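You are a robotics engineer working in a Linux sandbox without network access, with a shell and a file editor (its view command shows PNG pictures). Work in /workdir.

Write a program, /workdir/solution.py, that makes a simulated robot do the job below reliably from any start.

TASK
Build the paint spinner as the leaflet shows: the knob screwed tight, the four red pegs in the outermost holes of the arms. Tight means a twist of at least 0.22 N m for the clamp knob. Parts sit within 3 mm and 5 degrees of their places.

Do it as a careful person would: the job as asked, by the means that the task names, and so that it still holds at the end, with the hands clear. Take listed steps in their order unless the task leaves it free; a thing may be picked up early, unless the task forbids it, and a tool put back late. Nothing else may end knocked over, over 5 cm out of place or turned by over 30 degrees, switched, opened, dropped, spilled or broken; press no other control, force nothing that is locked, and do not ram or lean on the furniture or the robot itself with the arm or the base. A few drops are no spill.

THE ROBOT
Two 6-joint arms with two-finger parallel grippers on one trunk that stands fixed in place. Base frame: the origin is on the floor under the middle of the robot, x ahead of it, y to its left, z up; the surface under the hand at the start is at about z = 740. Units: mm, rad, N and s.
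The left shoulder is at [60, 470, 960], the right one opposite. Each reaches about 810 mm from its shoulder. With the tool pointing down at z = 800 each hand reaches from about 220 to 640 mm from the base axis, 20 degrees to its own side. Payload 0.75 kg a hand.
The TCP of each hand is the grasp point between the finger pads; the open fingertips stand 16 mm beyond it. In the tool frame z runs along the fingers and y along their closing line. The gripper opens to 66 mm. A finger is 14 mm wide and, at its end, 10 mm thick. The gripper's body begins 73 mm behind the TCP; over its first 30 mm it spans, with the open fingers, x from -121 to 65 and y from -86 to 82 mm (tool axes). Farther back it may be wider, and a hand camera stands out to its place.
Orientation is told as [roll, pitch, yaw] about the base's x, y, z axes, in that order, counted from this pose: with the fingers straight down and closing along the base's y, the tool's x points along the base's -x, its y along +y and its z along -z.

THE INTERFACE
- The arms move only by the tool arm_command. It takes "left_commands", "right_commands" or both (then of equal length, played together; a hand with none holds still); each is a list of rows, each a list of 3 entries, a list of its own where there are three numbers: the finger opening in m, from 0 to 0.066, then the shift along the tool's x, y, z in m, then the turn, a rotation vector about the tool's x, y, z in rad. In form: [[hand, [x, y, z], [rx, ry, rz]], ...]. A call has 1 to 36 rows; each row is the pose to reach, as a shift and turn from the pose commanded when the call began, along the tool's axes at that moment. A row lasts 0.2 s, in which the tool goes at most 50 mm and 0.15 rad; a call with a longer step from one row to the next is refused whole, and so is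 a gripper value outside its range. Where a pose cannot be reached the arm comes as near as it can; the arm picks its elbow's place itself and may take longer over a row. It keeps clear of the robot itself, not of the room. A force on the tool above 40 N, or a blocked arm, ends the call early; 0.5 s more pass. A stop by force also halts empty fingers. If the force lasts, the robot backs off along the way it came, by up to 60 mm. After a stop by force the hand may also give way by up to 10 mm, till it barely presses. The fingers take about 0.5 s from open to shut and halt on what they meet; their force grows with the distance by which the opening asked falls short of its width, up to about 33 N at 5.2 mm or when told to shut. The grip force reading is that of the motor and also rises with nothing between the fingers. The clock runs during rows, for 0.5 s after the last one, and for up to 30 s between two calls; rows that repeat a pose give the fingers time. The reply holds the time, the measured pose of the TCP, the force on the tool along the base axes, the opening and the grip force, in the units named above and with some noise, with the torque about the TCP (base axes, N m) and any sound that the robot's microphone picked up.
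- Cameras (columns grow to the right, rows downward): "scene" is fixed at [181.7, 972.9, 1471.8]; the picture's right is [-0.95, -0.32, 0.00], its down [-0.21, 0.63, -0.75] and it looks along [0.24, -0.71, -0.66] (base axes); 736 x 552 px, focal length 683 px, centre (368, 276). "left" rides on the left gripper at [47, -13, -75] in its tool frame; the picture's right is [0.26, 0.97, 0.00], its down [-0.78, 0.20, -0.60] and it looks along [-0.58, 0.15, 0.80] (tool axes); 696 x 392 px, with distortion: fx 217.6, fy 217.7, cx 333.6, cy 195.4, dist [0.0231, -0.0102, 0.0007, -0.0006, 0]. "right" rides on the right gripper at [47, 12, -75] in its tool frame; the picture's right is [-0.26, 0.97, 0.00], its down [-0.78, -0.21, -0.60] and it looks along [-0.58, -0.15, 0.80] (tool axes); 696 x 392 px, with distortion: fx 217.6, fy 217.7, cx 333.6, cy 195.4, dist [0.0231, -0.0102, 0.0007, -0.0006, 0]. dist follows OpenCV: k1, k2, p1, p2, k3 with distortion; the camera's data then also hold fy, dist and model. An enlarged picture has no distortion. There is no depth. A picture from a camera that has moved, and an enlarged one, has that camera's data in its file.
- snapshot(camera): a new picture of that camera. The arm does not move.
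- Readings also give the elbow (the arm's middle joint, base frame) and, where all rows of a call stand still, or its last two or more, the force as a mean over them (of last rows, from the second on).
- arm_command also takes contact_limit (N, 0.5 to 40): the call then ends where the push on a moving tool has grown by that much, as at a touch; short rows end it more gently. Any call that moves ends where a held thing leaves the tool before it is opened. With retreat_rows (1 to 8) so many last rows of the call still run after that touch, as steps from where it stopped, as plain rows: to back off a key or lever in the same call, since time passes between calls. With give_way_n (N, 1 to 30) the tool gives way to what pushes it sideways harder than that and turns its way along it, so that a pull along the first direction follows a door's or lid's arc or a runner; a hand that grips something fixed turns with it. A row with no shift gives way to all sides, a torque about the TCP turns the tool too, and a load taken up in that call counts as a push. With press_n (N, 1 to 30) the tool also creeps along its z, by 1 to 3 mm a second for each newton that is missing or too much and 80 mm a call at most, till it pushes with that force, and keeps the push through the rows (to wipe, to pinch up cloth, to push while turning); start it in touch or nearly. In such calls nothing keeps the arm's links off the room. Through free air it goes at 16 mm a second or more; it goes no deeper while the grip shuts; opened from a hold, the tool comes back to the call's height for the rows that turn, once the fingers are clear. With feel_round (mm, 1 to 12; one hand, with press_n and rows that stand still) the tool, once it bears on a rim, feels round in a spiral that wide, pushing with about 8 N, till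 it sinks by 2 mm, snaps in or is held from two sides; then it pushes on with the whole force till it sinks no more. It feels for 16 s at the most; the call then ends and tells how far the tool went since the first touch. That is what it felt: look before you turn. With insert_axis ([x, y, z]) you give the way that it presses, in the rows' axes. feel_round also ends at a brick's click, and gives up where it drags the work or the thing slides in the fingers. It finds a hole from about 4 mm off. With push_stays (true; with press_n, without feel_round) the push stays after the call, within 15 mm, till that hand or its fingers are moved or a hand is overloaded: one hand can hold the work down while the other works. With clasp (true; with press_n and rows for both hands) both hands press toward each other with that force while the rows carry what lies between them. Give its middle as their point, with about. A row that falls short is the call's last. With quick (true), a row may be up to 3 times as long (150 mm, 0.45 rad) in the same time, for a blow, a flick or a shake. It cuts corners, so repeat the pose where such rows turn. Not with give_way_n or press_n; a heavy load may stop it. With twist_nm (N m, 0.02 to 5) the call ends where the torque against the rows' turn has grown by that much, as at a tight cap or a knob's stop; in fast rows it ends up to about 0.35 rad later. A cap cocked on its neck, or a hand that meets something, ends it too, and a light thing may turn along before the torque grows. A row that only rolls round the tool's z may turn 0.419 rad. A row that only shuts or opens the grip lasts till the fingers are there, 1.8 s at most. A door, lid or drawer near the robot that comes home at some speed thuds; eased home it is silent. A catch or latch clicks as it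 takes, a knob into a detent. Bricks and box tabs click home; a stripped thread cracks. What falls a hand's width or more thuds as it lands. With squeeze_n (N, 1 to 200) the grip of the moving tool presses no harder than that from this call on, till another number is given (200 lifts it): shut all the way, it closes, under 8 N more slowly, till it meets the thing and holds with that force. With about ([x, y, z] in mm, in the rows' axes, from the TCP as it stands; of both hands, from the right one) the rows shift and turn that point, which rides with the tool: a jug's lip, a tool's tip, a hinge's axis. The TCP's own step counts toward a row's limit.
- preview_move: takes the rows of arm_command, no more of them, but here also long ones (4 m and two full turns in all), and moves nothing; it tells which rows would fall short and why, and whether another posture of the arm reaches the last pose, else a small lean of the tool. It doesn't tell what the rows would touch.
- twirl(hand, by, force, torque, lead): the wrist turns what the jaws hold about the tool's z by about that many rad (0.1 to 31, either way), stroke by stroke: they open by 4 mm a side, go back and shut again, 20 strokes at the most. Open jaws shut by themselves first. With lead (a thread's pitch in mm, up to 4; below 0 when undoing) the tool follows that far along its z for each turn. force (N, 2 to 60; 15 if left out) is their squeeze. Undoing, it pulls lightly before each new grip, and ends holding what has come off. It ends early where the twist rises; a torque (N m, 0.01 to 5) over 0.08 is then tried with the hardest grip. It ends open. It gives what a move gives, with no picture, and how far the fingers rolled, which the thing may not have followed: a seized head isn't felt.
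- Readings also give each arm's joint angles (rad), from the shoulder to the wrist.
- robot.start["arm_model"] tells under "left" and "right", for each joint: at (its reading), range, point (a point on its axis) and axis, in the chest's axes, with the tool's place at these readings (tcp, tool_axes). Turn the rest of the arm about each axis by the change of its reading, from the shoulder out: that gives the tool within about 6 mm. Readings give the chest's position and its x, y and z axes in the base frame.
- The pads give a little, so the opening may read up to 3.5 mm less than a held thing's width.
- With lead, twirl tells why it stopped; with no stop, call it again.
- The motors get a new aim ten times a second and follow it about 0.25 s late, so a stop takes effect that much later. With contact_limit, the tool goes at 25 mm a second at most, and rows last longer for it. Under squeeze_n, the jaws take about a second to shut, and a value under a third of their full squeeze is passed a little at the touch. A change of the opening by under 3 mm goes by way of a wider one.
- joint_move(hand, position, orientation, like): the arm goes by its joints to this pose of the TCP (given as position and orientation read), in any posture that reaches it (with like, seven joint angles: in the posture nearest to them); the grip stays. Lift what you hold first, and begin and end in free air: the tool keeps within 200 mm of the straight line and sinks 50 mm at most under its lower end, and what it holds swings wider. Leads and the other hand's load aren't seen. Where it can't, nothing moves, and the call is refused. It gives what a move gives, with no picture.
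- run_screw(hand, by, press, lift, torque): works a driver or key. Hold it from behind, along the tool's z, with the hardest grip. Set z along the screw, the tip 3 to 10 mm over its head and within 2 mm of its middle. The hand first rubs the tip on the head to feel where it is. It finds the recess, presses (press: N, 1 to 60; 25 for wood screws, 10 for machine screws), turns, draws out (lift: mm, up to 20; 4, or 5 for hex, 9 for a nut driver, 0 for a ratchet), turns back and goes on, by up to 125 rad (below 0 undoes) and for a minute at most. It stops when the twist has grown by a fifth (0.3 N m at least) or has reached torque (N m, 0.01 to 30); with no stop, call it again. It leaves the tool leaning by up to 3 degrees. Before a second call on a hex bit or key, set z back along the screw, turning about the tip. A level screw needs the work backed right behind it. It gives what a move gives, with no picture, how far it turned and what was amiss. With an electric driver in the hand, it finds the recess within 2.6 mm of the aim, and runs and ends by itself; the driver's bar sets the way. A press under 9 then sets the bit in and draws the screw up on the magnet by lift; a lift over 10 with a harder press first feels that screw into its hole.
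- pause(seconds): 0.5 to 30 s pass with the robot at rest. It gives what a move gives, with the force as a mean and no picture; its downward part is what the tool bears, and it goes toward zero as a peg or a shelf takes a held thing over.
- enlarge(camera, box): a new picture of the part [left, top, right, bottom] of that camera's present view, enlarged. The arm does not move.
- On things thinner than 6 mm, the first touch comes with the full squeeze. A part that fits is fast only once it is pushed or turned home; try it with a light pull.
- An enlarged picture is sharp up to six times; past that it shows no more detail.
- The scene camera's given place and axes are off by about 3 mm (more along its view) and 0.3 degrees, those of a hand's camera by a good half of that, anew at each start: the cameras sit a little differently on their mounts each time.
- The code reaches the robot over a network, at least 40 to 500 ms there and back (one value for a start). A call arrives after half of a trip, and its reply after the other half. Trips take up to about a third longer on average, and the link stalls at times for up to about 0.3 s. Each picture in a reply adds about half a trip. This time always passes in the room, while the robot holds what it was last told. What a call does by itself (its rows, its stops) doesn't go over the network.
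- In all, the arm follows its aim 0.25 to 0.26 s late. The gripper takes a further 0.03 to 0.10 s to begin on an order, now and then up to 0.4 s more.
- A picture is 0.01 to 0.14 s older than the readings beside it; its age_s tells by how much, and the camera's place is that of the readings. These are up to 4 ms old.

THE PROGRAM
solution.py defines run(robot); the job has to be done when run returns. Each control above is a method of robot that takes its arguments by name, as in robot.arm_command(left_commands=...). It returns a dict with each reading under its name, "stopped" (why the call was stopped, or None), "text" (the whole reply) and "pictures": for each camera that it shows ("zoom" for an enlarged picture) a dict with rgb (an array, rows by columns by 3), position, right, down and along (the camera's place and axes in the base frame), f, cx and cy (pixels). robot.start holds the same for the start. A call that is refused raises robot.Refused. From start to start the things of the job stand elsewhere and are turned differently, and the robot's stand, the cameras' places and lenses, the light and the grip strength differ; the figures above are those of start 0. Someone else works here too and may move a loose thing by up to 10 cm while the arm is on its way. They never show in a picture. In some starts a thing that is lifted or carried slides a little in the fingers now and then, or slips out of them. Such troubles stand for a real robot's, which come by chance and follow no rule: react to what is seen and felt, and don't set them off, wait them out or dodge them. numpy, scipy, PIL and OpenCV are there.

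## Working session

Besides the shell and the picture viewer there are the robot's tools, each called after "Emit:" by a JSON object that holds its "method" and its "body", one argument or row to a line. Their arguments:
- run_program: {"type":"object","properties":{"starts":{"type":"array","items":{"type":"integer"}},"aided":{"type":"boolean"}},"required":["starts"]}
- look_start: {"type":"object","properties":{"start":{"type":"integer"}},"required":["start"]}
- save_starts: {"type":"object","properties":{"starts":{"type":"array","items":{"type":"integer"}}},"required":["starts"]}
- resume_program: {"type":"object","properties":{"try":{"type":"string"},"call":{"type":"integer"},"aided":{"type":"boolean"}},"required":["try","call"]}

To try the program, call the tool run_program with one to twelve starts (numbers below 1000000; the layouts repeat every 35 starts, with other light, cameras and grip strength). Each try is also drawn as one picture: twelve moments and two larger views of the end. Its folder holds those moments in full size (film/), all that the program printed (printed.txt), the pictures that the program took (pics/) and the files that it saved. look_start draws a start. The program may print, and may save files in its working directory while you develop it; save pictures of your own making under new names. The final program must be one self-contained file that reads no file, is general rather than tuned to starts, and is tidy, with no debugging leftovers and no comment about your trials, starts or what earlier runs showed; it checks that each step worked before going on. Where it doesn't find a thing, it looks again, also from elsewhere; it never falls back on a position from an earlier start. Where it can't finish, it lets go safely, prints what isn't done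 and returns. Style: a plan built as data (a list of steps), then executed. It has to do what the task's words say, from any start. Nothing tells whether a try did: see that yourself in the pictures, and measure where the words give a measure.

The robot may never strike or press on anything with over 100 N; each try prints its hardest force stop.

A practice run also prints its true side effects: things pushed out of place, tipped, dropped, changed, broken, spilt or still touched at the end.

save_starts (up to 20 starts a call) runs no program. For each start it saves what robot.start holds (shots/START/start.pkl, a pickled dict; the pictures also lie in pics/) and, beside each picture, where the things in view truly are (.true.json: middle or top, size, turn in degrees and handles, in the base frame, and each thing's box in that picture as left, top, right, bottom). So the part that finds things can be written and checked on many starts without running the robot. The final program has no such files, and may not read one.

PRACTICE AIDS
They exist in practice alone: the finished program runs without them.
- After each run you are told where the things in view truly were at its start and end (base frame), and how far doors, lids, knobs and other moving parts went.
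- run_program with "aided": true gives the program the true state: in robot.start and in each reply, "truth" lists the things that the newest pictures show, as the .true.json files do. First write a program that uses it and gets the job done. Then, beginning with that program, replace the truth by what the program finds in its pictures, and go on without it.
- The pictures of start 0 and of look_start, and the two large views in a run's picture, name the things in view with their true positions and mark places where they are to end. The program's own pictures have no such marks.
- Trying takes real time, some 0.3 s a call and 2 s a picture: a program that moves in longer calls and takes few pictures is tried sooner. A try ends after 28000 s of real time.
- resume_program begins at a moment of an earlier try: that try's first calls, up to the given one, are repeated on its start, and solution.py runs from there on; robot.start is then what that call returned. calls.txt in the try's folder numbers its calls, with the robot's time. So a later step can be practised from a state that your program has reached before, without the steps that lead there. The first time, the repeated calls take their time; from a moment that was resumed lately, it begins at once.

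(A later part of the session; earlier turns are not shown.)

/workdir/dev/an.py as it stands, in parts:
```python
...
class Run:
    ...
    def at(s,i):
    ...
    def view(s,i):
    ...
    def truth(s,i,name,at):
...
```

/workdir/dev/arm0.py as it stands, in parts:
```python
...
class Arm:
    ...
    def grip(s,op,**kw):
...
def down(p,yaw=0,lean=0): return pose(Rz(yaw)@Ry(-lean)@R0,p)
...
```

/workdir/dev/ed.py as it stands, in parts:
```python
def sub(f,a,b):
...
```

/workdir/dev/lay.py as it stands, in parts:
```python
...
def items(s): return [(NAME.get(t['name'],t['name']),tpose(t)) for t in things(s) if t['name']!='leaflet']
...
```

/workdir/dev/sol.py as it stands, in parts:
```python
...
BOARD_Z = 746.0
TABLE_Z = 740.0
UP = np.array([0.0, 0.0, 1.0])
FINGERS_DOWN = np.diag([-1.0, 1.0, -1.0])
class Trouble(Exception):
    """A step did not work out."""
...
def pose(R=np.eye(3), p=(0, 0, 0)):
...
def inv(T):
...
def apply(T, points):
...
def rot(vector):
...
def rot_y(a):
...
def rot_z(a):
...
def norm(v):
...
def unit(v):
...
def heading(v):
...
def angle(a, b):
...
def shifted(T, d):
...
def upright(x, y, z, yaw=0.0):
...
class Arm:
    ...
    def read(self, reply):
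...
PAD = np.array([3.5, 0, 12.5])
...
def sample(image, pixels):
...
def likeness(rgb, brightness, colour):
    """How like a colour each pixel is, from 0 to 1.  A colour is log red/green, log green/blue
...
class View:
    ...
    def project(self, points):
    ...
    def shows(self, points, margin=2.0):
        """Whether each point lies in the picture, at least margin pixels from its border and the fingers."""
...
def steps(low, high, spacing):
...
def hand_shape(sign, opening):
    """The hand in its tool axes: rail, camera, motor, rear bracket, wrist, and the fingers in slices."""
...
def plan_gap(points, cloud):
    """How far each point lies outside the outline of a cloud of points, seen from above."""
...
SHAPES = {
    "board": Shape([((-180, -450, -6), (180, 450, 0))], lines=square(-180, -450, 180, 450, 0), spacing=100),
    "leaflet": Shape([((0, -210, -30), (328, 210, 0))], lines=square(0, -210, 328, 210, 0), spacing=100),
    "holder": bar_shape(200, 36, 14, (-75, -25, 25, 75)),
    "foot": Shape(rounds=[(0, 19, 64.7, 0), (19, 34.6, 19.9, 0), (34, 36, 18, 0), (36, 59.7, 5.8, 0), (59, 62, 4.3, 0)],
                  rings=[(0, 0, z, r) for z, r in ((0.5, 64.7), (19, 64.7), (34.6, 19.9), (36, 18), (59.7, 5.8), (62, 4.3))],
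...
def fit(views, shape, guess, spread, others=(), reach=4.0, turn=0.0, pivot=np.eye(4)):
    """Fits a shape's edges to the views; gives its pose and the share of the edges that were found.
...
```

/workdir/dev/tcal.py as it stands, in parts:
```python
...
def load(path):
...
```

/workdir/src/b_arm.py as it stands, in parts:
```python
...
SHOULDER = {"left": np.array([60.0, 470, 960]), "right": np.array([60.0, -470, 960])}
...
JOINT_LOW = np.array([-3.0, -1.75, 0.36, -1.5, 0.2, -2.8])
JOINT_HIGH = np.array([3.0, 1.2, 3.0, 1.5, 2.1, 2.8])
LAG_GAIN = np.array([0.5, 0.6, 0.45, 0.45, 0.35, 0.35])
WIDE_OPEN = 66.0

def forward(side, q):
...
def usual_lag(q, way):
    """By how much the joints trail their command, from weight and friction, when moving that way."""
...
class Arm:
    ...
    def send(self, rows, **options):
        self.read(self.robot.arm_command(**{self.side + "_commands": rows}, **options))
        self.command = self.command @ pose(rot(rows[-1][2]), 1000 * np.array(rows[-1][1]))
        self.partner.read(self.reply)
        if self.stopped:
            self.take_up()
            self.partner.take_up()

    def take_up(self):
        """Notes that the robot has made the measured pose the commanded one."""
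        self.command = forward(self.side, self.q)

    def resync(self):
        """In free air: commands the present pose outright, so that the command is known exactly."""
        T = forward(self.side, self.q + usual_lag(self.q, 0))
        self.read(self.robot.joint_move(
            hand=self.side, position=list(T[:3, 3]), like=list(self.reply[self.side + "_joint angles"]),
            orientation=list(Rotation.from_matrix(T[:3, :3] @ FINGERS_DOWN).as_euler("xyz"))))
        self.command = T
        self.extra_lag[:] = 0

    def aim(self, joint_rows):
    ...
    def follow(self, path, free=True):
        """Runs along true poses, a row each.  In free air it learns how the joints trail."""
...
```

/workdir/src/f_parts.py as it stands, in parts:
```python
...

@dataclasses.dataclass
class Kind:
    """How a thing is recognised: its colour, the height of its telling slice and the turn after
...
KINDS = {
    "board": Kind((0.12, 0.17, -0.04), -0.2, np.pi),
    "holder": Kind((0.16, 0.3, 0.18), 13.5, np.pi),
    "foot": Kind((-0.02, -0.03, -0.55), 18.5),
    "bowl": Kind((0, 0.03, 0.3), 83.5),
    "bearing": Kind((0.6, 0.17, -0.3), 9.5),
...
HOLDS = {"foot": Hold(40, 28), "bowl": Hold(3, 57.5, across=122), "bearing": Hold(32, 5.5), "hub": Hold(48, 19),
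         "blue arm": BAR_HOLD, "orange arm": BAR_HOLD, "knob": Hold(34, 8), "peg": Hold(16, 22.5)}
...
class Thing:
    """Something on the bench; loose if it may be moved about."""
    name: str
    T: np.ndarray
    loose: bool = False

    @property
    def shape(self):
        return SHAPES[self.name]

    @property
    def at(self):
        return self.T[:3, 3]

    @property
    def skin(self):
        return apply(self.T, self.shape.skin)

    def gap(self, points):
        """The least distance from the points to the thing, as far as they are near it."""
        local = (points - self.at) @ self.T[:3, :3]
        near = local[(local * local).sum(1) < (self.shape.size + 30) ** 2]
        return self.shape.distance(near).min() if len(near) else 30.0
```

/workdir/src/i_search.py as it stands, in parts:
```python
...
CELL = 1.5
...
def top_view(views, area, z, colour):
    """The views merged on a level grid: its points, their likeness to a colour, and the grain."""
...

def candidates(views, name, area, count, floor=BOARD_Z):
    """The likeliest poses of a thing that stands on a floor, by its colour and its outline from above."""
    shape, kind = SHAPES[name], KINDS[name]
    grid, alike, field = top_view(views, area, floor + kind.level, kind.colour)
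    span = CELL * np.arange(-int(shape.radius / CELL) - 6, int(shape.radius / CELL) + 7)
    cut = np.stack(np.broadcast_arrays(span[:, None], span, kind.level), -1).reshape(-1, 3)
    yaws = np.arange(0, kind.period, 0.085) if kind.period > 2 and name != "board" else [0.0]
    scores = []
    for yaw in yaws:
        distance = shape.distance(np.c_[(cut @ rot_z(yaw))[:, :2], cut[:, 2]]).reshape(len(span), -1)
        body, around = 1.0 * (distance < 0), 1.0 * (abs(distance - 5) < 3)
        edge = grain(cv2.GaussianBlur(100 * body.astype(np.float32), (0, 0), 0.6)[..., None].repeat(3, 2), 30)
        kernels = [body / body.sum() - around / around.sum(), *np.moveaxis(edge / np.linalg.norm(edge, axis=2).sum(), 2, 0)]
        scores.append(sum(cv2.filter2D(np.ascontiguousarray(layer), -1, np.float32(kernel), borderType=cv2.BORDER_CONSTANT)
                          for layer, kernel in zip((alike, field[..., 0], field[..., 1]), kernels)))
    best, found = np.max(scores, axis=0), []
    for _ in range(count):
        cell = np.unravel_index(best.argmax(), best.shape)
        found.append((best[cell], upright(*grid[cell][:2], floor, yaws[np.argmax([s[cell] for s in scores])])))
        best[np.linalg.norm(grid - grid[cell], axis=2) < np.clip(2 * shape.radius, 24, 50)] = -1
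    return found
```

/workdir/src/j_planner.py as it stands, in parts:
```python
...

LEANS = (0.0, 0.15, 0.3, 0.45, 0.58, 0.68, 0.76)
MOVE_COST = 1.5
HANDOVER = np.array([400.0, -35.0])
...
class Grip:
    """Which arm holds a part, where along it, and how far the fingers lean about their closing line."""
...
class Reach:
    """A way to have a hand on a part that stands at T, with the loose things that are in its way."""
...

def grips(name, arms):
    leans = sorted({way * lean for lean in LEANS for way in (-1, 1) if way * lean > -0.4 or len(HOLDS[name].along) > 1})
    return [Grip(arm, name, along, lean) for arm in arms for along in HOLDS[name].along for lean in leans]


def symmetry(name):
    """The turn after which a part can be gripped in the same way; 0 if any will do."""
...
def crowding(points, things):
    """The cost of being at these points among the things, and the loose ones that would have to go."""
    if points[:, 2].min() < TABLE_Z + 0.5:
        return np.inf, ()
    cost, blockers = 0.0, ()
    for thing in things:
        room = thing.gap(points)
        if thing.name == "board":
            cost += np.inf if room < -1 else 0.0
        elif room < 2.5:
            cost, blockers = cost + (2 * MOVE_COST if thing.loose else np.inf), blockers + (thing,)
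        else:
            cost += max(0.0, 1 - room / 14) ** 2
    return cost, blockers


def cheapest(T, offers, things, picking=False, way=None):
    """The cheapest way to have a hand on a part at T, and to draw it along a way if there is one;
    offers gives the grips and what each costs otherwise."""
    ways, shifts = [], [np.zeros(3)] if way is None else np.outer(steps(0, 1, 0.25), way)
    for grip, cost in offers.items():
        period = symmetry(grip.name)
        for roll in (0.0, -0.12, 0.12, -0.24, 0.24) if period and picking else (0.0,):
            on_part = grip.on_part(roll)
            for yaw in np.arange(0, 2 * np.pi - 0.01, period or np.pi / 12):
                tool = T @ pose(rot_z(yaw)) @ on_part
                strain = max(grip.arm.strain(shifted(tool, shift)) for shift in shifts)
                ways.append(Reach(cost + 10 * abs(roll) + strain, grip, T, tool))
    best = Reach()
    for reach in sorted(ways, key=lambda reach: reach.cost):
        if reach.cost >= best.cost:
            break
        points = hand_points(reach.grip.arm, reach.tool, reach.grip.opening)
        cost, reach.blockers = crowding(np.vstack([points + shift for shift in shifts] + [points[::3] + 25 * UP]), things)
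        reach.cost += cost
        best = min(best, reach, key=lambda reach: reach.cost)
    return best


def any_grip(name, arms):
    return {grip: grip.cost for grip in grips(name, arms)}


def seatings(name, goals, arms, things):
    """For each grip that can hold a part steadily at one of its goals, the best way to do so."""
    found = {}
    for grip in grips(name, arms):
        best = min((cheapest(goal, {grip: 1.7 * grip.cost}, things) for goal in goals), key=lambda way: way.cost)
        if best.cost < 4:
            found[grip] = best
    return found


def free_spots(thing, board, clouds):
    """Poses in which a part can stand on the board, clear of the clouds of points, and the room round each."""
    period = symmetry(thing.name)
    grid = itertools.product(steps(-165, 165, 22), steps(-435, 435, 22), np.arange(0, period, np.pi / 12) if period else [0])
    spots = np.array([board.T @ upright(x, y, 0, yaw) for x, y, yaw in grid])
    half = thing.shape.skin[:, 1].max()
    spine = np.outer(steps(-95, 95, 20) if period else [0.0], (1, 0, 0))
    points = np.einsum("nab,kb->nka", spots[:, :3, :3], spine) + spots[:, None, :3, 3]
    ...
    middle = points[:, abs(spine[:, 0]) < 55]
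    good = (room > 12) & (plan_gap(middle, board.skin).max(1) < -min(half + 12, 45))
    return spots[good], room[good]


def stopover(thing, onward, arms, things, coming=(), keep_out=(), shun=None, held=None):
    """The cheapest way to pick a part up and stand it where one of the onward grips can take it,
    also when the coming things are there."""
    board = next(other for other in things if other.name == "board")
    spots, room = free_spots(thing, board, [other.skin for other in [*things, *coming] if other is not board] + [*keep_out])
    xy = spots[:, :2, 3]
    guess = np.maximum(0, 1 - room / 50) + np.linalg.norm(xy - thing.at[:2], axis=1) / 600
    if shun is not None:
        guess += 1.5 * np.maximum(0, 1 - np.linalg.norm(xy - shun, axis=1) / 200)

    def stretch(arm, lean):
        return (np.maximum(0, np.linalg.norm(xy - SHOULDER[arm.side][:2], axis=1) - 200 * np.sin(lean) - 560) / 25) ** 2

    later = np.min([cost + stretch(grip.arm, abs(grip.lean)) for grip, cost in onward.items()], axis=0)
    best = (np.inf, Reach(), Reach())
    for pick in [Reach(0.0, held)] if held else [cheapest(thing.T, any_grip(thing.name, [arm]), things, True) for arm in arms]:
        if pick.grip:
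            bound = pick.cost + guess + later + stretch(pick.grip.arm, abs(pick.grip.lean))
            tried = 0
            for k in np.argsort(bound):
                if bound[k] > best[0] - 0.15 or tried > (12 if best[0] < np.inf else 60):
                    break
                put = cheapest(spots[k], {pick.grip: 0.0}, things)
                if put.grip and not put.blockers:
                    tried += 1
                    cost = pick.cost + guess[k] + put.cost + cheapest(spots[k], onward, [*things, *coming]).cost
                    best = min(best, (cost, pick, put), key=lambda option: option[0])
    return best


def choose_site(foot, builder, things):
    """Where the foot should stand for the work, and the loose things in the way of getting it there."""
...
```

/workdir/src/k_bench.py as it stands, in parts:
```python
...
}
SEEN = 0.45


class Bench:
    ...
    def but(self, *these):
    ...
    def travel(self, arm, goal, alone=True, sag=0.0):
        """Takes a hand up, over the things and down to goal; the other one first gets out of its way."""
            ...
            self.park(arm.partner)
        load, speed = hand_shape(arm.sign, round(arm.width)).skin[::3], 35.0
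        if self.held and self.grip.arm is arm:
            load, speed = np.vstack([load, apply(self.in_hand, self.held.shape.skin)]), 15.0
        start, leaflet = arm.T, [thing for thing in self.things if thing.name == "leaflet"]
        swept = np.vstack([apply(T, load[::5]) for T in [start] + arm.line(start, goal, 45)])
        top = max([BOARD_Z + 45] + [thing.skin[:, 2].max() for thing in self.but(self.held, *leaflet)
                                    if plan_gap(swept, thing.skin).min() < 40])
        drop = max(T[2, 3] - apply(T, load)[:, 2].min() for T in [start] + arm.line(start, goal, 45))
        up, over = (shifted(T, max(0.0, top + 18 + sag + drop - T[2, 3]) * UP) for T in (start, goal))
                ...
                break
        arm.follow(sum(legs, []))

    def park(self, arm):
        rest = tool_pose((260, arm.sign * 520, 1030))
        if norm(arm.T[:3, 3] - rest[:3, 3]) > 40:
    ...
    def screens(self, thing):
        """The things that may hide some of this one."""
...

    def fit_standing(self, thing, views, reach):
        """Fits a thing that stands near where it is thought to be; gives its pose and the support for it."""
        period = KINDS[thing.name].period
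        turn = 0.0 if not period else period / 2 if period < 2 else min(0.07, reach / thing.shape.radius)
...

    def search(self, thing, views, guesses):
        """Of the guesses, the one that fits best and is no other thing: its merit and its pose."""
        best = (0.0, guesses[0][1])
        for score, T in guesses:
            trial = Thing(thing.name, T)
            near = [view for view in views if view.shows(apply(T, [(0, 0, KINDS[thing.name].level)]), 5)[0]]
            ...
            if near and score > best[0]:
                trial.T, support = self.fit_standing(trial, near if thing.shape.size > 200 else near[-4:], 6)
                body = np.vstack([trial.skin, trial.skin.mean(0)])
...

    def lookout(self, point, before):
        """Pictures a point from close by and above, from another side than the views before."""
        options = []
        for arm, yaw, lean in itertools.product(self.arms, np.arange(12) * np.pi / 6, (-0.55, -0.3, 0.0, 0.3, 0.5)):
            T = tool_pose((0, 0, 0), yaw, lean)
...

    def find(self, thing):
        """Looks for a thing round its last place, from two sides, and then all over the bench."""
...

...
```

```bash
cd /workdir/dev && cat tplan.py | head -60; python3 - <<'E'
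import json,glob,numpy as np
rows=[]
for s in range(24):
    T={}
    for f in glob.glob(f'/workdir/shots/{s}/**/*.true.json',recursive=True):
        d=json.load(open(f));d=d if isinstance(d,list) else d.get('things',d)
        for t in d: T[(t['name'],tuple(t['centre']))]=t
    for (n,c),t in T.items():
        if any(k in n for k in('carrier','knob','bearing','hub','arm')):
            rows.append((round(min(np.hypot(c[0]-60,c[1]-y) for y in(470,-470))),s,n,c))
for r in sorted(rows)[::-1][:16]: print(r)
print(sorted(r[3][0] for r in rows)[:8])
E
```

```text
import sys;sys.path.insert(0,'dev')
from lay import *
import sol,pickle,time,re
np.set_printoptions(precision=0,suppress=True,linewidth=200)
class R:pass
def fmt(r): return '%s%d/%.2f(%.1f)'%(r.grip.arm.side[0],r.grip.along,r.grip.lean,r.cost) if r.grip else 'NONE'
class Sim(Builder):
    def __init__(s,k):
        r=R();r.start=pickle.load(open(f'shots/{k}/start.pkl','rb'));super().__init__(r);s.k=k;s.log=[];s.arrows=[]
    def survey(s):
        W=[Thing(n,T,n in HOLDS) for n,T in items(s.k)]
        if not any(t.name=='board' for t in W): W.append(Thing('board',upright(*([t for t in W if t.name=='holder'][0].at[:2]-(105,-290)),746)))
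        s.things=W;s.first=[(t.name,t.T.copy()) for t in W];W.append(Thing('leaflet',s.named('board').T@LEAFLET_ON_BOARD))
        for t in W:
            if t.loose: t.T=s.stances(t)[0][0]
    def take(s,t,r): s.held,s.grip,s.pick=t,r.grip,r
    def lift(s,*a):pass
    def find(s,t):pass
    def tighten(s):
        T,out=s.brake_pose();s.log.append('brake (%.1f)'%s.worker.partner.strain(T))
    def withdraw(s):pass
    def stand(s,r):
        t=s.held;s.log.append('%s %s %s>%s'%('aside' if s.coming else 'stage',t.name.split()[0],fmt(s.pick),fmt(r)));s.arrows.append((t.at.copy(),r.T[:3,3],(0,0,255) if s.coming else (0,255,255)));t.T=r.T;s.held=None
    def seat(s,seat,r):
        t=s.held;s.log.append('%s %s>%s'%(t.name.split()[0],fmt(s.pick),fmt(r)));t.T=r.T@pose(rot_z(s.k*.4*(t.name=='hub')));t.loose=False;s.held=None
    def slide(s,foot,site):
        p=cheapest(foot.T,any_grip('foot',s.arms),s.but(foot),way=site-foot.at);s.log.append('slide %d %s'%(norm(site-foot.at),fmt(p)));s.arrows.append((foot.at.copy(),site,(255,0,0)));foot.T=pose(p=site)
if __name__=='__main__':
    ims=[]
    for k in map(int,sys.argv[1:]):
        t=time.time();s=Sim(k)
        for title,f,*a in PLAN:
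            try: getattr(s,f.__name__)(*a)
            except Trouble as e: s.log.append('FAIL %s'%e);break
        ims.append(drawlay(s.first,str(k),s.arrows));print(k,len(s.log),'%.0fs'%(time.time()-t),'; '.join(l for l in s.log if l.startswith(('FAIL','aside','slide')) or max(map(float,re.findall(r'\(([0-9.]+)\)',l)))>1.9),flush=True)
    sheet(ims)
(729, 3, 'carrier peg', (622.0, -5.0, 766.0))
(697, 23, 'carrier peg', (616.0, 49.0, 766.0))
(693, 17, 'orange spinner arm', (669.0, -140.0, 746.0))
(688, 21, 'carrier peg', (657.0, -128.0, 760.0))
(685, 2, 'ball bearing', (580.0, 24.0, 751.0))
(683, 1, 'clamp knob', (683.0, -190.0, 749.0))
(680, 14, 'carrier peg', (665.0, -159.0, 766.0))
(680, 11, 'carrier peg', (687.0, -208.0, 760.0))
(680, 0, 'carrier peg', (590.0, -44.0, 766.0))
(670, 0, 'carrier peg', (610.0, 87.0, 766.0))
(666, 6, 'spinner hub', (672.0, -207.0, 772.0))
(665, 9, 'carrier peg', (599.0, -80.0, 766.0))
(663, 13, 'carrier peg', (618.0, -112.0, 766.0))
(662, 19, 'carrier peg', (614.0, -107.0, 766.0))
(662, 11, 'carrier peg', (652.0, -173.0, 766.0))
(656, 12, 'orange spinner arm', (523.0, 5.0, 752.0))
[271.0, 272.0, 272.0, 274.0, 276.0, 278.0, 281.0, 281.0]
```

```bash
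cd /workdir/dev && cat > ep.py <<'E'
from an import *
np.set_printoptions(precision=1,suppress=True,linewidth=200)
for spec in sys.argv[1:]:
    name,a,b=spec.split(':');r=Run(name);print(name);base=None
    for i in range(int(a),int(b)+1):
        n,k,x=r.L[i]
        if n=='arm_command':
            r.at(i);s='left' if 'left_commands' in k else 'right';A=r.A[s];p=apply(A.T,PAD)
            if base is None: base=p*(1,1,0)
            T=x.get('truth',[]);bl=[t for t in T if 'blue' in t['name']]
            print(i,len(k[s+'_commands']),p-base,'F',A.force,'w',A.width,'j3 %.2f'%A.q[2],[l for l in x['text'].splitlines() if 'heard' in l],bl and (bl[0]['yaw'],bl[0]['tilt']),[(int(t['centre'][2]),t['tilt']) for t in T if t['name']=='carrier peg' and t['centre'][2]>770])
E
python3 ep.py 028_start5:938:949 028_start7:619:629 028_start7:555:567 028_start6:712:723
```

```text
028_start5
938 6 [  0.    0.  856.2] F [0.8 0.2 2.4] w 14.8 j3 1.26 [] (-97.0, 0) [(837, 0), (837, 0), (843, 25), (850, 1)]
939 2 [ -1.   -0.3 855. ] F [0.4 0.5 1. ] w 14.8 j3 1.26 [] (-97.0, 0) [(837, 0), (837, 0), (843, 25), (849, 1)]
940 2 [ -0.9  -0.4 852.1] F [2.9 0.  3.4] w 14.8 j3 1.26 [] (-97.0, 0) [(838, 0), (837, 0), (843, 25), (846, 2)]
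941 2 [  0.1   0.5 850.3] F [ 3.3 -0.4  3.3] w 14.8 j3 1.26 [] (-98.0, 2) [(840, 2), (837, 2), (843, 24), (845, 1)]
942 3 [ -0.6   0.1 848.5] F [ 1.3 -1.1  2.2] w 14.8 j3 1.27 [] (-98.0, 0) [(837, 1), (837, 0), (842, 26), (843, 2)]
943 3 [ -1.1   0.  845.7] F [1.3 0.5 3.6] w 14.8 j3 1.27 [] (-97.0, 0) [(837, 0), (837, 0), (842, 27), (840, 1)]
944 3 [ -0.6  -0.2 843.6] F [1.5 0.6 3. ] w 14.8 j3 1.27 [] (-97.0, 0) [(837, 0), (837, 0), (842, 27), (838, 1)]
945 3 [  0.1   1.3 840.5] F [0.4 1.5 2.9] w 14.8 j3 1.28 [] (-98.0, 2) [(840, 2), (837, 2), (843, 25), (835, 1)]
947 2 [ -0.4   1.6 840.7] F [2.9 0.1 0.1] w 14.8 j3 1.28 [] (-97.0, 2) [(841, 2), (837, 2), (844, 25), (835, 1)]
948 2 [  0.4   1.4 840.6] F [ 3.9 -2.2 -0.2] w 33.9 j3 1.28 [] (-100.0, 0) [(838, 3), (837, 2), (781, 94), (838, 5)]
949 9 [ -1.    1.4 886.4] F [-0.7  0.8 -3.1] w 33.9 j3 1.23 [] (-104.0, 0) [(780, 90), (837, 4), (780, 90), (839, 4)]
028_start7
619 6 [  0.    0.  851.1] F [ 1.9 -1.1  2.9] w 14.6 j3 2.09 [] (67.0, 0) [(837, 0), (837, 0), (849, 2)]
620 2 [  0.7  -0.4 848.9] F [ 0.  -0.7  2.6] w 14.6 j3 2.09 [] (67.0, 0) [(837, 0), (837, 0), (847, 2)]
621 3 [  0.9   0.  846.6] F [ 0.7 -0.9  2.7] w 14.6 j3 2.10 [] (68.0, 0) [(837, 0), (837, 0), (845, 2)]
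622 3 [  0.8   0.1 843.8] F [ 0.  -0.6  2.7] w 14.6 j3 2.10 [] (68.0, 0) [(837, 0), (837, 0), (842, 2)]
623 3 [  1.5  -0.1 841. ] F [2.1 0.2 1.3] w 14.6 j3 2.10 [] (69.0, 0) [(837, 0), (837, 0), (839, 2)]
624 3 [  0.4  -0.1 838.6] F [1.7 0.2 3.3] w 14.6 j3 2.11 [] (68.0, 0) [(837, 0), (837, 0), (837, 2)]
625 3 [  0.6  -0.1 836.8] F [ 1.2 -0.4  3.5] w 14.6 j3 2.11 [] (68.0, 2) [(837, 2), (837, 2), (835, 2)]
627 2 [  0.4  -0.2 836.4] F [-0.7 -1.  -0.9] w 14.6 j3 2.11 [] (68.0, 2) [(838, 2), (837, 2), (835, 2)]
628 2 [  0.7   0.1 836.4] F [ 0.6 -0.6 -1.3] w 33.4 j3 2.11 [] (65.0, 0) [(838, 6), (838, 5), (841, 9)]
629 9 [ -0.2   0.7 879.9] F [-1.7  0.1 -3.6] w 33.4 j3 2.06 [] (66.0, 0) [(837, 0), (842, 27), (836, 90)]
028_start7
555 3 [  0.    0.  853.2] F [-3.1  0.5  0. ] w 14.2 j3 2.83 [] (67.0, 0) [(850, 1), (837, 0)]
556 2 [ -0.5   0.9 853.2] F [ 1.9  0.2 -5.7] w 14.2 j3 2.83 [] (67.0, 0) [(850, 1), (837, 0)]
557 2 [ -0.6   0.4 853.9] F [ 0.5 -0.3 -4.9] w 14.2 j3 2.83 [] (67.0, 0) [(851, 1), (837, 0)]
558 3 [  0.5  -0.7 851. ] F [-0.8  0.   2.2] w 14.2 j3 2.84 [] (67.0, 0) [(848, 1), (837, 0)]
559 3 [  1.4   0.3 850.2] F [-0.2 -1.2  3.9] w 14.2 j3 2.84 [] (67.0, 0) [(847, 1), (837, 0)]
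560 3 [  0.1   0.8 846.5] F [-2.6  0.5  5.4] w 14.2 j3 2.85 [] (67.0, 3) [(843, 1), (842, 3)]
561 2 [  0.1   1.1 843.7] F [-3.1  0.6  6.1] w 14.2 j3 2.85 [] (67.0, 5) [(840, 2), (845, 5)]
562 3 [  1.1  -0.4 841.7] F [-4.2  1.8  7.1] w 14.1 j3 2.85 [] (68.0, 6) [(839, 6), (848, 6)]
563 3 [  1.2  -0.1 840.3] F [-6.1  0.3 12. ] w 14.2 j3 2.85 [] (68.0, 7) [(838, 7), (849, 7)]
565 2 [  1.5  -0.1 839.8] F [ 1.2 -0.2 -2.3] w 14.2 j3 2.86 [] (67.0, 3) [(837, 7), (843, 3)]
566 2 [  1.   -0.3 839.7] F [-0.2  0.6 -1.8] w 34.4 j3 2.86 [] (69.0, 0) [(837, 0), (837, 0)]
567 9 [  1.3   0.7 884.5] F [ 1.8 -0.4 -5.3] w 34.4 j3 2.77 [] (67.0, 0) [(837, 0), (837, 0)]
028_start6
712 6 [  0.    0.  853.5] F [ 0.9 -2.2  2.4] w 14.4 j3 1.60 [] (-101.0, 0) [(837, 0), (837, 0), (850, 1), (837, 0)]
713 2 [  0.9   0.5 851.2] F [ 1.2 -0.6  2.2] w 14.4 j3 1.61 [] (-101.0, 0) [(837, 0), (837, 0), (847, 1), (837, 0)]
714 2 [  0.5  -0.4 849.1] F [-1.  -0.7  3.3] w 14.4 j3 1.61 [] (-101.0, 1) [(837, 1), (837, 1), (845, 1), (840, 1)]
715 3 [  0.3  -1.8 846.8] F [-1.2 -1.3  3.2] w 14.4 j3 1.61 [] (-101.0, 2) [(838, 2), (837, 2), (843, 2), (841, 2)]
716 3 [  0.   -2.2 845.2] F [ 0.  -4.6  3.9] w 14.4 j3 1.61 [] (-101.0, 4) [(838, 4), (837, 4), (842, 2), (844, 4)]
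717 3 [ -0.   -2.7 843.6] F [ 0.1 -4.5  5.4] w 14.4 j3 1.61 [] (-101.0, 5) [(839, 5), (837, 5), (840, 2), (846, 5)]
718 3 [ -0.8  -1.2 848.3] F [ 1.7 -1.3 -2.3] w 14.4 j3 1.61 [] (-101.0, 0) [(837, 0), (839, 12), (844, 1), (837, 1)]
719 2 [ -0.5  -0.8 845.5] F [-3.7  3.   0.8] w 14.4 j3 1.61 [] (-102.0, 0) [(843, 19), (837, 0), (842, 1), (780, 90)]
720 2 [ -0.8  -1.1 843.1] F [ 0.8 -0.5  2.3] w 14.4 j3 1.61 [] (-102.0, 0) [(843, 19), (837, 0), (839, 1), (780, 90)]
721 2 [ -0.9  -1.2 841. ] F [ 1.2 -1.9  2.2] w 14.4 j3 1.62 [] (-102.0, 0) [(843, 19), (837, 0), (837, 1), (780, 90)]
722 2 [ -1.4  -1.8 838.8] F [ 1.  -1.2  3.5] w 14.4 j3 1.62 [] (-102.0, 2) [(843, 20), (837, 2), (835, 1), (780, 90)]
```

```bash
cd /workdir/dev && cat > dip.py <<'E'
from an import *
for name in sys.argv[1:]:
    r=Run(name);tr=open(r.dir+'/trace.txt').read().splitlines()
    a=min([int(l.split()[0]) for l in tr if 'fit_part peg' in l] or [10**6])
    S=[int(l.split()[0]) for l in tr if ' sits ' in l and int(l.split()[0])>a]
    for n in S:
        pg=[f for f in r.F if f[0]==n and f[1]=='peg'];ar=[f for f in r.F if f[0]<n and 'arm' in f[1] and f[4]>.6]
        if not pg or r.at(n) or r.A['left'].width>20 and r.L[n][1]['camera']=='left': continue
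        ref=ar[-1];pk=max([f for f in r.F if f[0]==ref[0] and f[1]=='peg'] or [None],key=lambda f:f and f[4])
        if pk is None: continue
        v0=r.view(ref[0]);v0.screens=[(SHAPES['peg'],pk[3])];T0,s0=fit([v0],SHAPES[ref[1]],ref[3],(4,4,1.2,.012,.012,.1),(),6,.06)
        P=max(pg,key=lambda f:f[4])[3];v=r.view(n);v.screens=[(SHAPES['peg'],P)]
        x=92*np.sign(apply(inv(T0),P[:3,3])[0]);hole=(x,0,12);out=[]
        for sp in((.3,.3,.3,.05,.05,.05),(.5,.5,.5,.1,.1,.1)):
            T,s=fit([v],SHAPES[ref[1]],T0,sp,(),4,0.0,pose(p=(0,0,-28)));out.append('%.1f(%.2f)'%((apply(T0,hole)-apply(T,hole))[2],s))
        t=r.truth(n,'blue',T0[:3,3]);tp=r.truth(n,'peg',P[:3,3]+20*UP)
        rad=unit((apply(T0,hole)-T0[:3,3])[:2]);sight=unit((P[:3,3]-v.eye)[:2])
        print(name[-7:],n,'dip',*out,'truth tilt',t['tilt'],'-> %.1f'%(92*np.radians(t['tilt'])),'peg z',tp['centre'][2],'outward %.1f'%(rad@sight),'theta %.0f'%np.degrees(angle(v.eye-P[:3,3],UP)))
E
python3 dip.py 028_start5 028_start6 028_start7 028_start10 028_start3 028_start9 028_start15
```

```text
_start5 600 dip 1.4(0.97) 1.4(0.97) truth tilt 1 -> 1.6 peg z 836.0 outward -0.9 theta 22
_start5 665 dip 0.5(1.00) 0.5(1.00) truth tilt 0 -> 0.0 peg z 836.0 outward 1.0 theta 35
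_start5 730 dip 8.7(1.00) 8.9(1.00) truth tilt 6 -> 9.6 peg z 839.0 outward 1.0 theta 36
_start5 753 dip 7.7(1.00) 7.9(1.00) truth tilt 6 -> 9.6 peg z 840.0 outward 1.0 theta 36
_start5 779 dip 11.0(1.00) 11.1(1.00) truth tilt 8 -> 12.8 peg z 837.0 outward 1.0 theta 37
_start5 805 dip 8.7(1.00) 8.8(1.00) truth tilt 6 -> 9.6 peg z 839.0 outward 1.0 theta 35
_start5 881 dip 4.1(0.99) 4.1(0.99) truth tilt 3 -> 4.8 peg z 833.0 outward 1.0 theta 36
_start5 946 dip 2.6(0.92) 2.7(0.95) truth tilt 2 -> 3.2 peg z 835.0 outward -0.9 theta 21
_start6 617 dip 2.6(1.00) 2.8(1.00) truth tilt 2 -> 3.2 peg z 835.0 outward 0.9 theta 24
_start6 651 dip 2.5(0.78) 2.8(0.80) truth tilt 2 -> 3.2 peg z 835.0 outward -1.0 theta 30
_start6 688 dip 1.9(1.00) 1.9(1.00) truth tilt 1 -> 1.6 peg z 836.0 outward 1.0 theta 38
_start6 723 dip 2.3(0.96) 2.5(0.97) truth tilt 2 -> 3.2 peg z 835.0 outward -1.0 theta 15
_start7 527 dip 1.6(1.00) 1.7(1.00) truth tilt 1 -> 1.6 peg z 836.0 outward 1.0 theta 25
_start7 564 dip -1.3(0.32) -1.1(0.32) truth tilt 7 -> 11.2 peg z 838.0 outward -1.0 theta 44
_start7 626 dip 1.3(0.97) 1.5(0.99) truth tilt 2 -> 3.2 peg z 835.0 outward 1.0 theta 23
start10 622 dip 1.5(0.96) 1.5(0.96) truth tilt 1 -> 1.6 peg z 836.0 outward -0.9 theta 21
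start10 659 dip 1.5(1.00) 1.6(1.00) truth tilt 1 -> 1.6 peg z 835.0 outward 1.0 theta 35
start10 727 dip 3.5(0.96) 3.6(0.98) truth tilt 3 -> 4.8 peg z 834.0 outward -0.9 theta 21
start10 742 dip 4.7(0.99) 4.8(0.99) truth tilt 4 -> 6.4 peg z 833.0 outward -1.0 theta 20
start10 774 dip 3.7(1.00) 3.8(1.00) truth tilt 3 -> 4.8 peg z 834.0 outward -1.0 theta 20
start10 790 dip 0.9(0.99) 1.0(0.99) truth tilt 1 -> 1.6 peg z 837.0 outward -1.0 theta 20
start10 860 dip 3.8(1.00) 3.6(1.00) truth tilt 2 -> 3.2 peg z 835.0 outward 0.9 theta 22
start10 878 dip 1.7(1.00) 2.1(1.00) truth tilt 1 -> 1.6 peg z 835.0 outward 0.9 theta 22
_start3 600 dip 0.9(1.00) 1.2(1.00) truth tilt 1 -> 1.6 peg z 836.0 outward 1.0 theta 29
_start3 636 dip 1.2(0.69) 1.2(0.75) truth tilt 0 -> 0.0 peg z 837.0 outward -1.0 theta 36
_start9 548 dip 7.0(0.98) 7.1(0.98) truth tilt 5 -> 8.0 peg z 832.0 outward -1.0 theta 23
start15 582 dip 0.4(1.00) 0.5(1.00) truth tilt 0 -> 0.0 peg z 837.0 outward 1.0 theta 35
start15 618 dip 3.3(0.99) 3.4(0.99) truth tilt 2 -> 3.2 peg z 834.0 outward -1.0 theta 20
```

```bash
cd /workdir
cp -r src tmp/src028 && cat > tmp/e1.py <<'E'
import sys;sys.path.insert(0,'/workdir/dev')
from ed import sub
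A='src/b_arm.py'
sub(A,'''JOINT_HIGH = np.array([3.0, 1.2, 3.0, 1.5, 2.1, 2.8])
''','''JOINT_HIGH = np.array([3.0, 1.2, 3.0, 1.5, 2.1, 2.8])
BODY_EDGE = np.array([150.0, 860.0])  # x and z of the upper front edge of the robot's own frame
''')
sub(A,'''            return np.inf
        return (max(0.0, 0.8''','''            return np.inf
        if T[0, 3] < 400:
            points = apply(forward(self.side, q), hand_shape(self.sign, WIDE_OPEN).skin[::5])
            if np.hypot(*np.maximum(points[:, ::2] - BODY_EDGE, 0).T).min() < 27:
                return np.inf
        return (max(0.0, 0.8''')
sub(A,'''            self.partner.take_up()

''','''            self.partner.take_up()
        elif "out of reach" in self.reply["text"]:
            wanted, self.command = self.command, forward(self.side, self.q + usual_lag(self.q, 0))
            if norm(wanted[:3, 3] - self.command[:3, 3]) > 25:
                raise Trouble(f"the {self.side} hand falls short of its aim")

''')
sub(A,'''        self.read(self.robot.joint_move(
            hand=self.side, position=list(T[:3, 3]), like=list(self.reply[self.side + "_joint angles"]),
            orientation=list(Rotation.from_matrix(T[:3, :3] @ FINGERS_DOWN).as_euler("xyz"))))
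        self.command = T
        self.extra_lag[:] = 0
''','''        with contextlib.suppress(self.robot.Refused):
            self.read(self.robot.joint_move(
                hand=self.side, position=list(T[:3, 3]), like=list(self.reply[self.side + "_joint angles"]),
                orientation=list(Rotation.from_matrix(T[:3, :3] @ FINGERS_DOWN).as_euler("xyz"))))
            self.command = forward(self.side, self.q) if self.stopped else T
            self.extra_lag[:] = 0
''')
F='src/f_parts.py'
sub(F,'''@dataclasses.dataclass
class Hold:''','''ROLLERS = ("bearing", "hub", "knob", "peg")


def on_its_side(name):
    """The pose of a round part that has fallen over, from the spot on the floor under its middle."""
    shape = SHAPES[name]
    return pose(rot_y(np.pi / 2), (-shape.skin[:, 2].mean(), 0, shape.radius))


@dataclasses.dataclass
class Hold:''')
sub(F,'''    """Something on the bench; loose if it may be moved about."""
    name: str
    T: np.ndarray
    loose: bool = False
''','''    """Something on the bench; loose if it may be moved about, lost if it has to be looked for."""
    name: str
    T: np.ndarray
    loose: bool = False
    lost: bool = False
''')
sub(F,'''    def gap(self, points):''','''    @property
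    def lying(self):
        return self.T[2, 2] < 0.6

    @property
    def on_bench(self):
        """Whether it stands on the board or the table."""
        return self.T[2, 2] > 0.93 and self.at[2] < BOARD_Z + 10

    def gap(self, points):''')
S='src/i_search.py'
sub(S,'''def candidates(views, name, area, count, floor=BOARD_Z):
    """The likeliest poses of a thing that stands on a floor, by its colour and its outline from above."""
    shape, kind = SHAPES[name], KINDS[name]
    grid, alike, field = top_view(views, area, floor + kind.level, kind.colour)
    span = CELL * np.arange(-int(shape.radius / CELL) - 6, int(shape.radius / CELL) + 7)
    cut = np.stack(np.broadcast_arrays(span[:, None], span, kind.level), -1).reshape(-1, 3)
    yaws = np.arange(0, kind.period, 0.085) if kind.period > 2 and name != "board" else [0.0]
    scores = []
    for yaw in yaws:
        distance = shape.distance(np.c_[(cut @ rot_z(yaw))[:, :2], cut[:, 2]]).reshape(len(span), -1)
''','''def candidates(views, name, area, count, floor=BOARD_Z, lying=False):
    """The likeliest poses of a thing that stands or lies on a floor, by its colour and its outline from above."""
    shape, kind = SHAPES[name], KINDS[name]
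    rest, level = (on_its_side(name), shape.radius) if lying else (np.eye(4), kind.level)
    yaws = np.arange(0, kind.period, 0.085) if kind.period > 2 and name != "board" else [0.0]
    yaws = np.arange(24) * np.pi / 12 if lying else yaws
    grid, alike, field = top_view(views, area, floor + level, kind.colour)
    half = int(np.hypot(*apply(rest, shape.skin)[:, :2].T).max() / CELL) + 6
    span = CELL * np.arange(-half, half + 1)
    cut = np.stack(np.broadcast_arrays(span[:, None], span, level), -1).reshape(-1, 3)
    scores = []
    for yaw in yaws:
        distance = shape.distance(apply(inv(pose(rot_z(yaw)) @ rest), cut)).reshape(len(span), -1)
''')
sub(S,'''yaws[np.argmax([s[cell] for s in scores])])))
''','''yaws[np.argmax([s[cell] for s in scores])]) @ rest))
''')
open(S,'a').write('''

def slanting_bars(views, name, area):
    """Poses of a bar that lies at any slant, from the space that has its colour in all views that show it."""
    axes = steps(area[0], area[2], 5), steps(area[1], area[3], 5), steps(TABLE_Z, 885, 5)
    grid = np.stack(np.meshgrid(*axes), -1).reshape(-1, len(axes[2]), 3).astype(np.float32)
    votes = 0
    for view in views:
        alike = sample(likeness(view.rgb, view.brightness, KINDS[name].colour), view.project(grid)) > 0.2
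        votes = votes + view.shows(grid) * np.where(alike, 1, -9)
    points = grid[votes >= 2].astype(float)
    if len(points) < 60:
        return []
    pairs = np.random.default_rng(0).choice(points, (300, 2))
    body = max((points[np.linalg.norm(np.cross(points - a, unit(b - a)), axis=1) < 14] for a, b in pairs if norm(b - a) > 30),
               key=len, default=points)
    middle = body.mean(0)
    along = np.linalg.svd(body - middle, full_matrices=False)[2][0]
    R = rot_z(heading(along)) @ rot_y(-np.arcsin(along[2]))
    low, high = np.percentile((body - middle) @ along, (1, 99))
    return [(1.0, pose(R, middle + x * along - z * R[:, 2]) @ pose(rot((roll, 0, 0))))
            for x in ((low + high) / 2, low + 103, high - 103) for z in (6, 1) for roll in (0, -0.35, 0.35)]


def tipped(T):
    """A pose, and the same tipped over a little to each side."""
    return [T] + [shifted(T, 4 * UP) @ pose(rot(0.42 * rot_z(k * np.pi / 4)[:, 0])) for k in range(8)]
''')
P='src/j_planner.py'
sub(P,'''LEANS = (0.0, 0.15, 0.3, 0.45, 0.58, 0.68, 0.76)
''','''# How far the fingers may lean from a part's axis: for fine work, for a far part, to stand up
# a fallen one, and to carry it as it lies.
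LEANS = (-0.3, -0.15, 0.0, 0.15, 0.3, 0.45, 0.58, 0.68, 0.76)
FAR_LEANS = LEANS + (0.86, 0.96)
RIGHTING = (-0.76, 0.86, 0.96)
CROSSWISE = tuple(way * (np.pi / 2 + lean) for way in (-1, 1) for lean in (-0.3, 0.0, 0.3))
''')
sub(P,'''    @property
    def cost(self):
        return (self.lean / 0.65) ** 2 + max(0.0, abs(self.along) - 30) / 35
''','''    @property
    def crosswise(self):
        return self.lean in CROSSWISE

    @property
    def slant(self):
        """How far the fingers are from plumb when the part is set down."""
        return abs(abs(self.lean) - self.crosswise * np.pi / 2)

    @property
    def cost(self):
        return (self.slant / 0.65) ** 2 + max(0.0, abs(self.along) - 30) / 35 + 6 * self.crosswise
''')
sub(P,'''def grips(name, arms):
    leans = sorted({way * lean for lean in LEANS for way in (-1, 1) if way * lean > -0.4 or len(HOLDS[name].along) > 1})
    return [Grip(arm, name, along, lean) for arm in arms for along in HOLDS[name].along for lean in leans]
''','''def any_grip(name, arms, leans=FAR_LEANS):
    """The grips on a part, and what each costs."""
    leans = sorted({*leans, *(-lean for lean in leans if symmetry(name))})
    grips = [Grip(arm, name, along, lean) for arm in arms for along in HOLDS[name].along for lean in leans]
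    return {grip: grip.cost for grip in grips}
''')
sub(P,'''def any_grip(name, arms):
    return {grip: grip.cost for grip in grips(name, arms)}


''','')
sub(P,"    for grip in grips(name, arms):\n        best = min","    for grip in any_grip(name, arms, LEANS):\n        best = min")
sub(P,'''        cost, reach.blockers = crowding(np.vstack([points + shift for shift in shifts] + [points[::3] + 25 * UP]), things)
''','''        swept = [points + shift for shift in shifts] + [points[::3] + height * UP for height in (25, 50)]
        cost, reach.blockers = crowding(np.vstack(swept), things)
''')
sub(P,'''def free_spots(thing, board, clouds):
    """Poses in which a part can stand on the board, clear of the clouds of points, and the room round each."""
    period = symmetry(thing.name)
    grid = itertools.product(steps(-165, 165, 22), steps(-435, 435, 22), np.arange(0, period, np.pi / 12) if period else [0])
    spots = np.array([board.T @ upright(x, y, 0, yaw) for x, y, yaw in grid])
    half = thing.shape.skin[:, 1].max()
''','''def free_spots(thing, board, clouds, lying):
    """Poses in which a part can stand or lie on the board, clear of the clouds of points, and the room round each."""
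    period = symmetry(thing.name)
    yaws = np.arange(6) * np.pi / 3 if lying else np.arange(0, period, np.pi / 12) if period else [0]
    grid = itertools.product(steps(-165, 165, 22), steps(-435, 435, 22), yaws)
    spots = np.array([board.T @ upright(x, y, 0, yaw) for x, y, yaw in grid])
    half = 60 if lying else thing.shape.skin[:, 1].max()
''')
sub(P,'''< -min(half + 12, 45))
    return spots[good], room[good]''','''< -min(half + 12, 45))
    return spots[good] @ (on_its_side(thing.name) if lying else np.eye(4)), room[good]''')
s=open(P).read();a=s.index('def stopover');b=s.index('def choose_site')
s=s[:a]+'''def stopover(thing, onward, arms, things, coming=(), keep_out=(), shun=None, held=None):
    """The cheapest way to pick a part up and stand it where one of the onward grips can take it,
    also when the coming things are there.  A fallen part may first have to be laid elsewhere."""
    board = next(other for other in things if other.name == "board")
    clouds = [other.skin for other in [*things, *coming] if other is not board] + [*keep_out]
    leans = RIGHTING + CROSSWISE if thing.lying else FAR_LEANS
    picks = [Reach(0.0, held)] if held else [cheapest(thing.T, any_grip(thing.name, [arm], leans), things, True) for arm in arms]
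    best = (np.inf, Reach(), Reach())
    for pick in filter(lambda pick: pick.grip, picks):
        spots, room = free_spots(thing, board, clouds, pick.grip.crosswise)
        offers = any_grip(thing.name, arms, RIGHTING) if pick.grip.crosswise else onward
        xy = spots[:, :2, 3]
        guess = np.maximum(0, 1 - room / 50) + np.linalg.norm(xy - thing.at[:2], axis=1) / 600
        if shun is not None:
            guess += 1.5 * np.maximum(0, 1 - np.linalg.norm(xy - shun, axis=1) / 200)
        later = np.min([cost + stretch(grip, xy) for grip, cost in offers.items()], axis=0)
        bound, tried = pick.cost + guess + later + stretch(pick.grip, xy), 0
        for k in np.argsort(bound):
            if bound[k] > best[0] - 0.15 or tried > (12 if best[0] < np.inf else 60):
                break
            put = cheapest(spots[k], {pick.grip: 0.0}, things)
            if put.grip and not put.blockers:
                tried += 1
                cost = pick.cost + guess[k] + put.cost + cheapest(spots[k], offers, [*things, *coming]).cost
                best = min(best, (cost, pick, put), key=lambda option: option[0])
    return best


'''+s[b:]
s=s.replace('''def stopover(''','''def stretch(grip, places):
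    """Roughly what it costs to reach as far as these places with a grip."""
    beyond = np.linalg.norm(places - SHOULDER[grip.arm.side][:2], axis=1) - 200 * np.sin(grip.slant) - 560
    return (np.maximum(0, beyond) / 25) ** 2


def stopover(''')
open(P,'w').write(s)

K='src/k_bench.py'
sub(K,'''SEEN = 0.45
''','''SEEN = 0.45
ASKEW = (3, 3, 3, 0.1, 0.1, 0.1)
''')
sub(K,'''        load, speed = hand_shape(arm.sign, round(arm.width)).skin[::3], 35.0
        if self.held and self.grip.arm is arm:
''','''        load, speed = hand_shape(arm.sign, round(arm.width)).skin[::3], 35.0
        laden = self.held and self.grip.arm is arm
        if laden:
''')
sub(K,'''        top = max([BOARD_Z + 45] + [thing.skin[:, 2].max() for thing in self.but(self.held, *leaflet)
                                    if plan_gap(swept, thing.skin).min() < 40])
''','''        top = BODY_EDGE[1] + 15 if swept[:, 0].min() < BODY_EDGE[0] + 40 else BOARD_Z + 45
        top = max([top] + [thing.skin[:, 2].max() for thing in self.but(self.held, *leaflet)
                           if plan_gap(swept, thing.skin).min() < 40])
''')
sub(K,'''        arm.follow(sum(legs, []))
''','''        arm.follow(sum(legs, []))
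        if not laden:
            arm.resync()
''')
sub(K,'''    def fit_standing(self, thing, views, reach):
        """Fits a thing that stands near where it is thought to be; gives its pose and the support for it."""
        period''','''    def fit_resting(self, thing, views, reach):
        """Fits a thing that rests near where it is thought to be; gives its pose and the support for it."""
        if not thing.on_bench:
            level = inv(thing.T) @ pose(p=thing.skin.mean(0))
            return fit(views, thing.shape, thing.T, ASKEW, self.screens(thing), reach, 0.15 * thing.lying, level)
        period''')
sub(K,'''        for score, T in guesses:
''','''        for score, T in sorted(guesses, key=lambda guess: -guess[0]):
''')
sub(K,'''self.fit_standing(trial, near''','''self.fit_resting(trial, near''')
sub(K,'''    def lookout(self, point, before):''','''    def lookout(self, point, before, arms):''')
sub(K,'itertools.product(self.arms, np.arange(12)','itertools.product(arms, np.arange(12)')
s=open(K).read();a=s.index('    def find(self');b=s.index('    def survey')
s=s[:a]+'''    def guesses(self, thing, views, point):
        """How a part may have come to rest round a point: on the bench or in the bowl, upright or not."""
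        reach = 130 + thing.shape.radius
        area = (*(point[:2] - reach), *(point[:2] + reach))
        floors = [BOARD_Z] + [bowl.at[2] + 3 for bowl in self.but(thing) if bowl.name == "bowl" and not bowl.loose]
        found = [guess for floor in floors for guess in candidates(views, thing.name, area, 5, floor)]
        if thing.name in ROLLERS:
            found += [guess for floor in floors + [TABLE_Z] for guess in candidates(views, thing.name, area, 3, floor, True)]
        return found + [(0.8, T) for T in slanting_bars(views, thing.name, area)] if symmetry(thing.name) else found

    def find(self, thing):
        """Looks for a thing at its last place and round it, from several sides, and then all over the bench."""
        grid = [np.array([x, y, BOARD_Z]) for x in (320, 470, 620) for y in steps(-400, 680, 180)]
        last, views = np.r_[thing.at[:2], min(thing.at[2], 830)], []
        thing.lost = True
        for point in 4 * [last] + sorted(grid, key=lambda point: norm(point - last)):
            views = views[-3:] + self.lookout(point, views, self.arms)
            merit, T = 0.0, thing.T
            if point is last and not thing.on_bench and len(views) > 1:
                T, merit = max((self.fit_resting(Thing(thing.name, T), views, 8) for T in tipped(thing.T)), key=lambda f: f[1])
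            if merit < 0.6:
                merit, T = self.search(thing, views, self.guesses(thing, views, point))
            if merit > SEEN:
                thing.T, thing.lost = T, False
                return
        raise Trouble(f"the {thing.name} is nowhere to be seen")

'''+s[b:]
open(K,'w').write(s)
sub('src/i_search.py',"return [(1.0, pose(R, middle + x * along - z * R[:, 2]) @ pose(rot((roll, 0, 0))))","return [pose(R, middle + x * along - z * R[:, 2]) @ pose(rot((roll, 0, 0)))")
E
python3 tmp/e1.py; cat dev/ed.py; grep -n "screens(" src/*.py | cut -c1-150
```

```text
def sub(f,a,b):
    f='/workdir/'+f;s=open(f).read();assert s.count(a)==1,(f,a,s.count(a));open(f,'w').write(s.replace(a,b))
src/k_bench.py:80:    def screens(self, thing):
src/k_bench.py:110:            return fit(views, thing.shape, thing.T, ASKEW, self.screens(thing), reach, 0.15 * thing.lying, level)
src/k_bench.py:113:        return max((fit(views, thing.shape, T, spread, self.screens(thing), reach, turn) for T, spread in self.stances(thing)),
src/l_hands.py:49:                                for v, others in ((view, self.screens(thing)), (view.unmasked(), ())))
src/l_hands.py:50:                if shown > 0.5 * whole and fit([view], thing.shape, thing.T, STEADY, self.screens(thing), 5)[1] < 0.4:
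src/l_hands.py:71:                          fit(views, thing.shape, thing.T, ASKEW, self.screens(thing), 5))
src/l_hands.py:125:            T, support = fit([view], shape, thing.T, spread, self.screens(thing), reach, turn, inv(in_hand) @ pose(p=PAD))
src/l_hands.py:174:        T, support = fit(views, SHAPES[seat.sight or seat.on], parent.T, spread, self.screens(parent), reach, turn * spins)
src/l_hands.py:268:        T, support = fit([view], thing.shape, guess, ON_ITS_SEAT if thing.name != "bowl" else STEADY, self.screens(thing),
```

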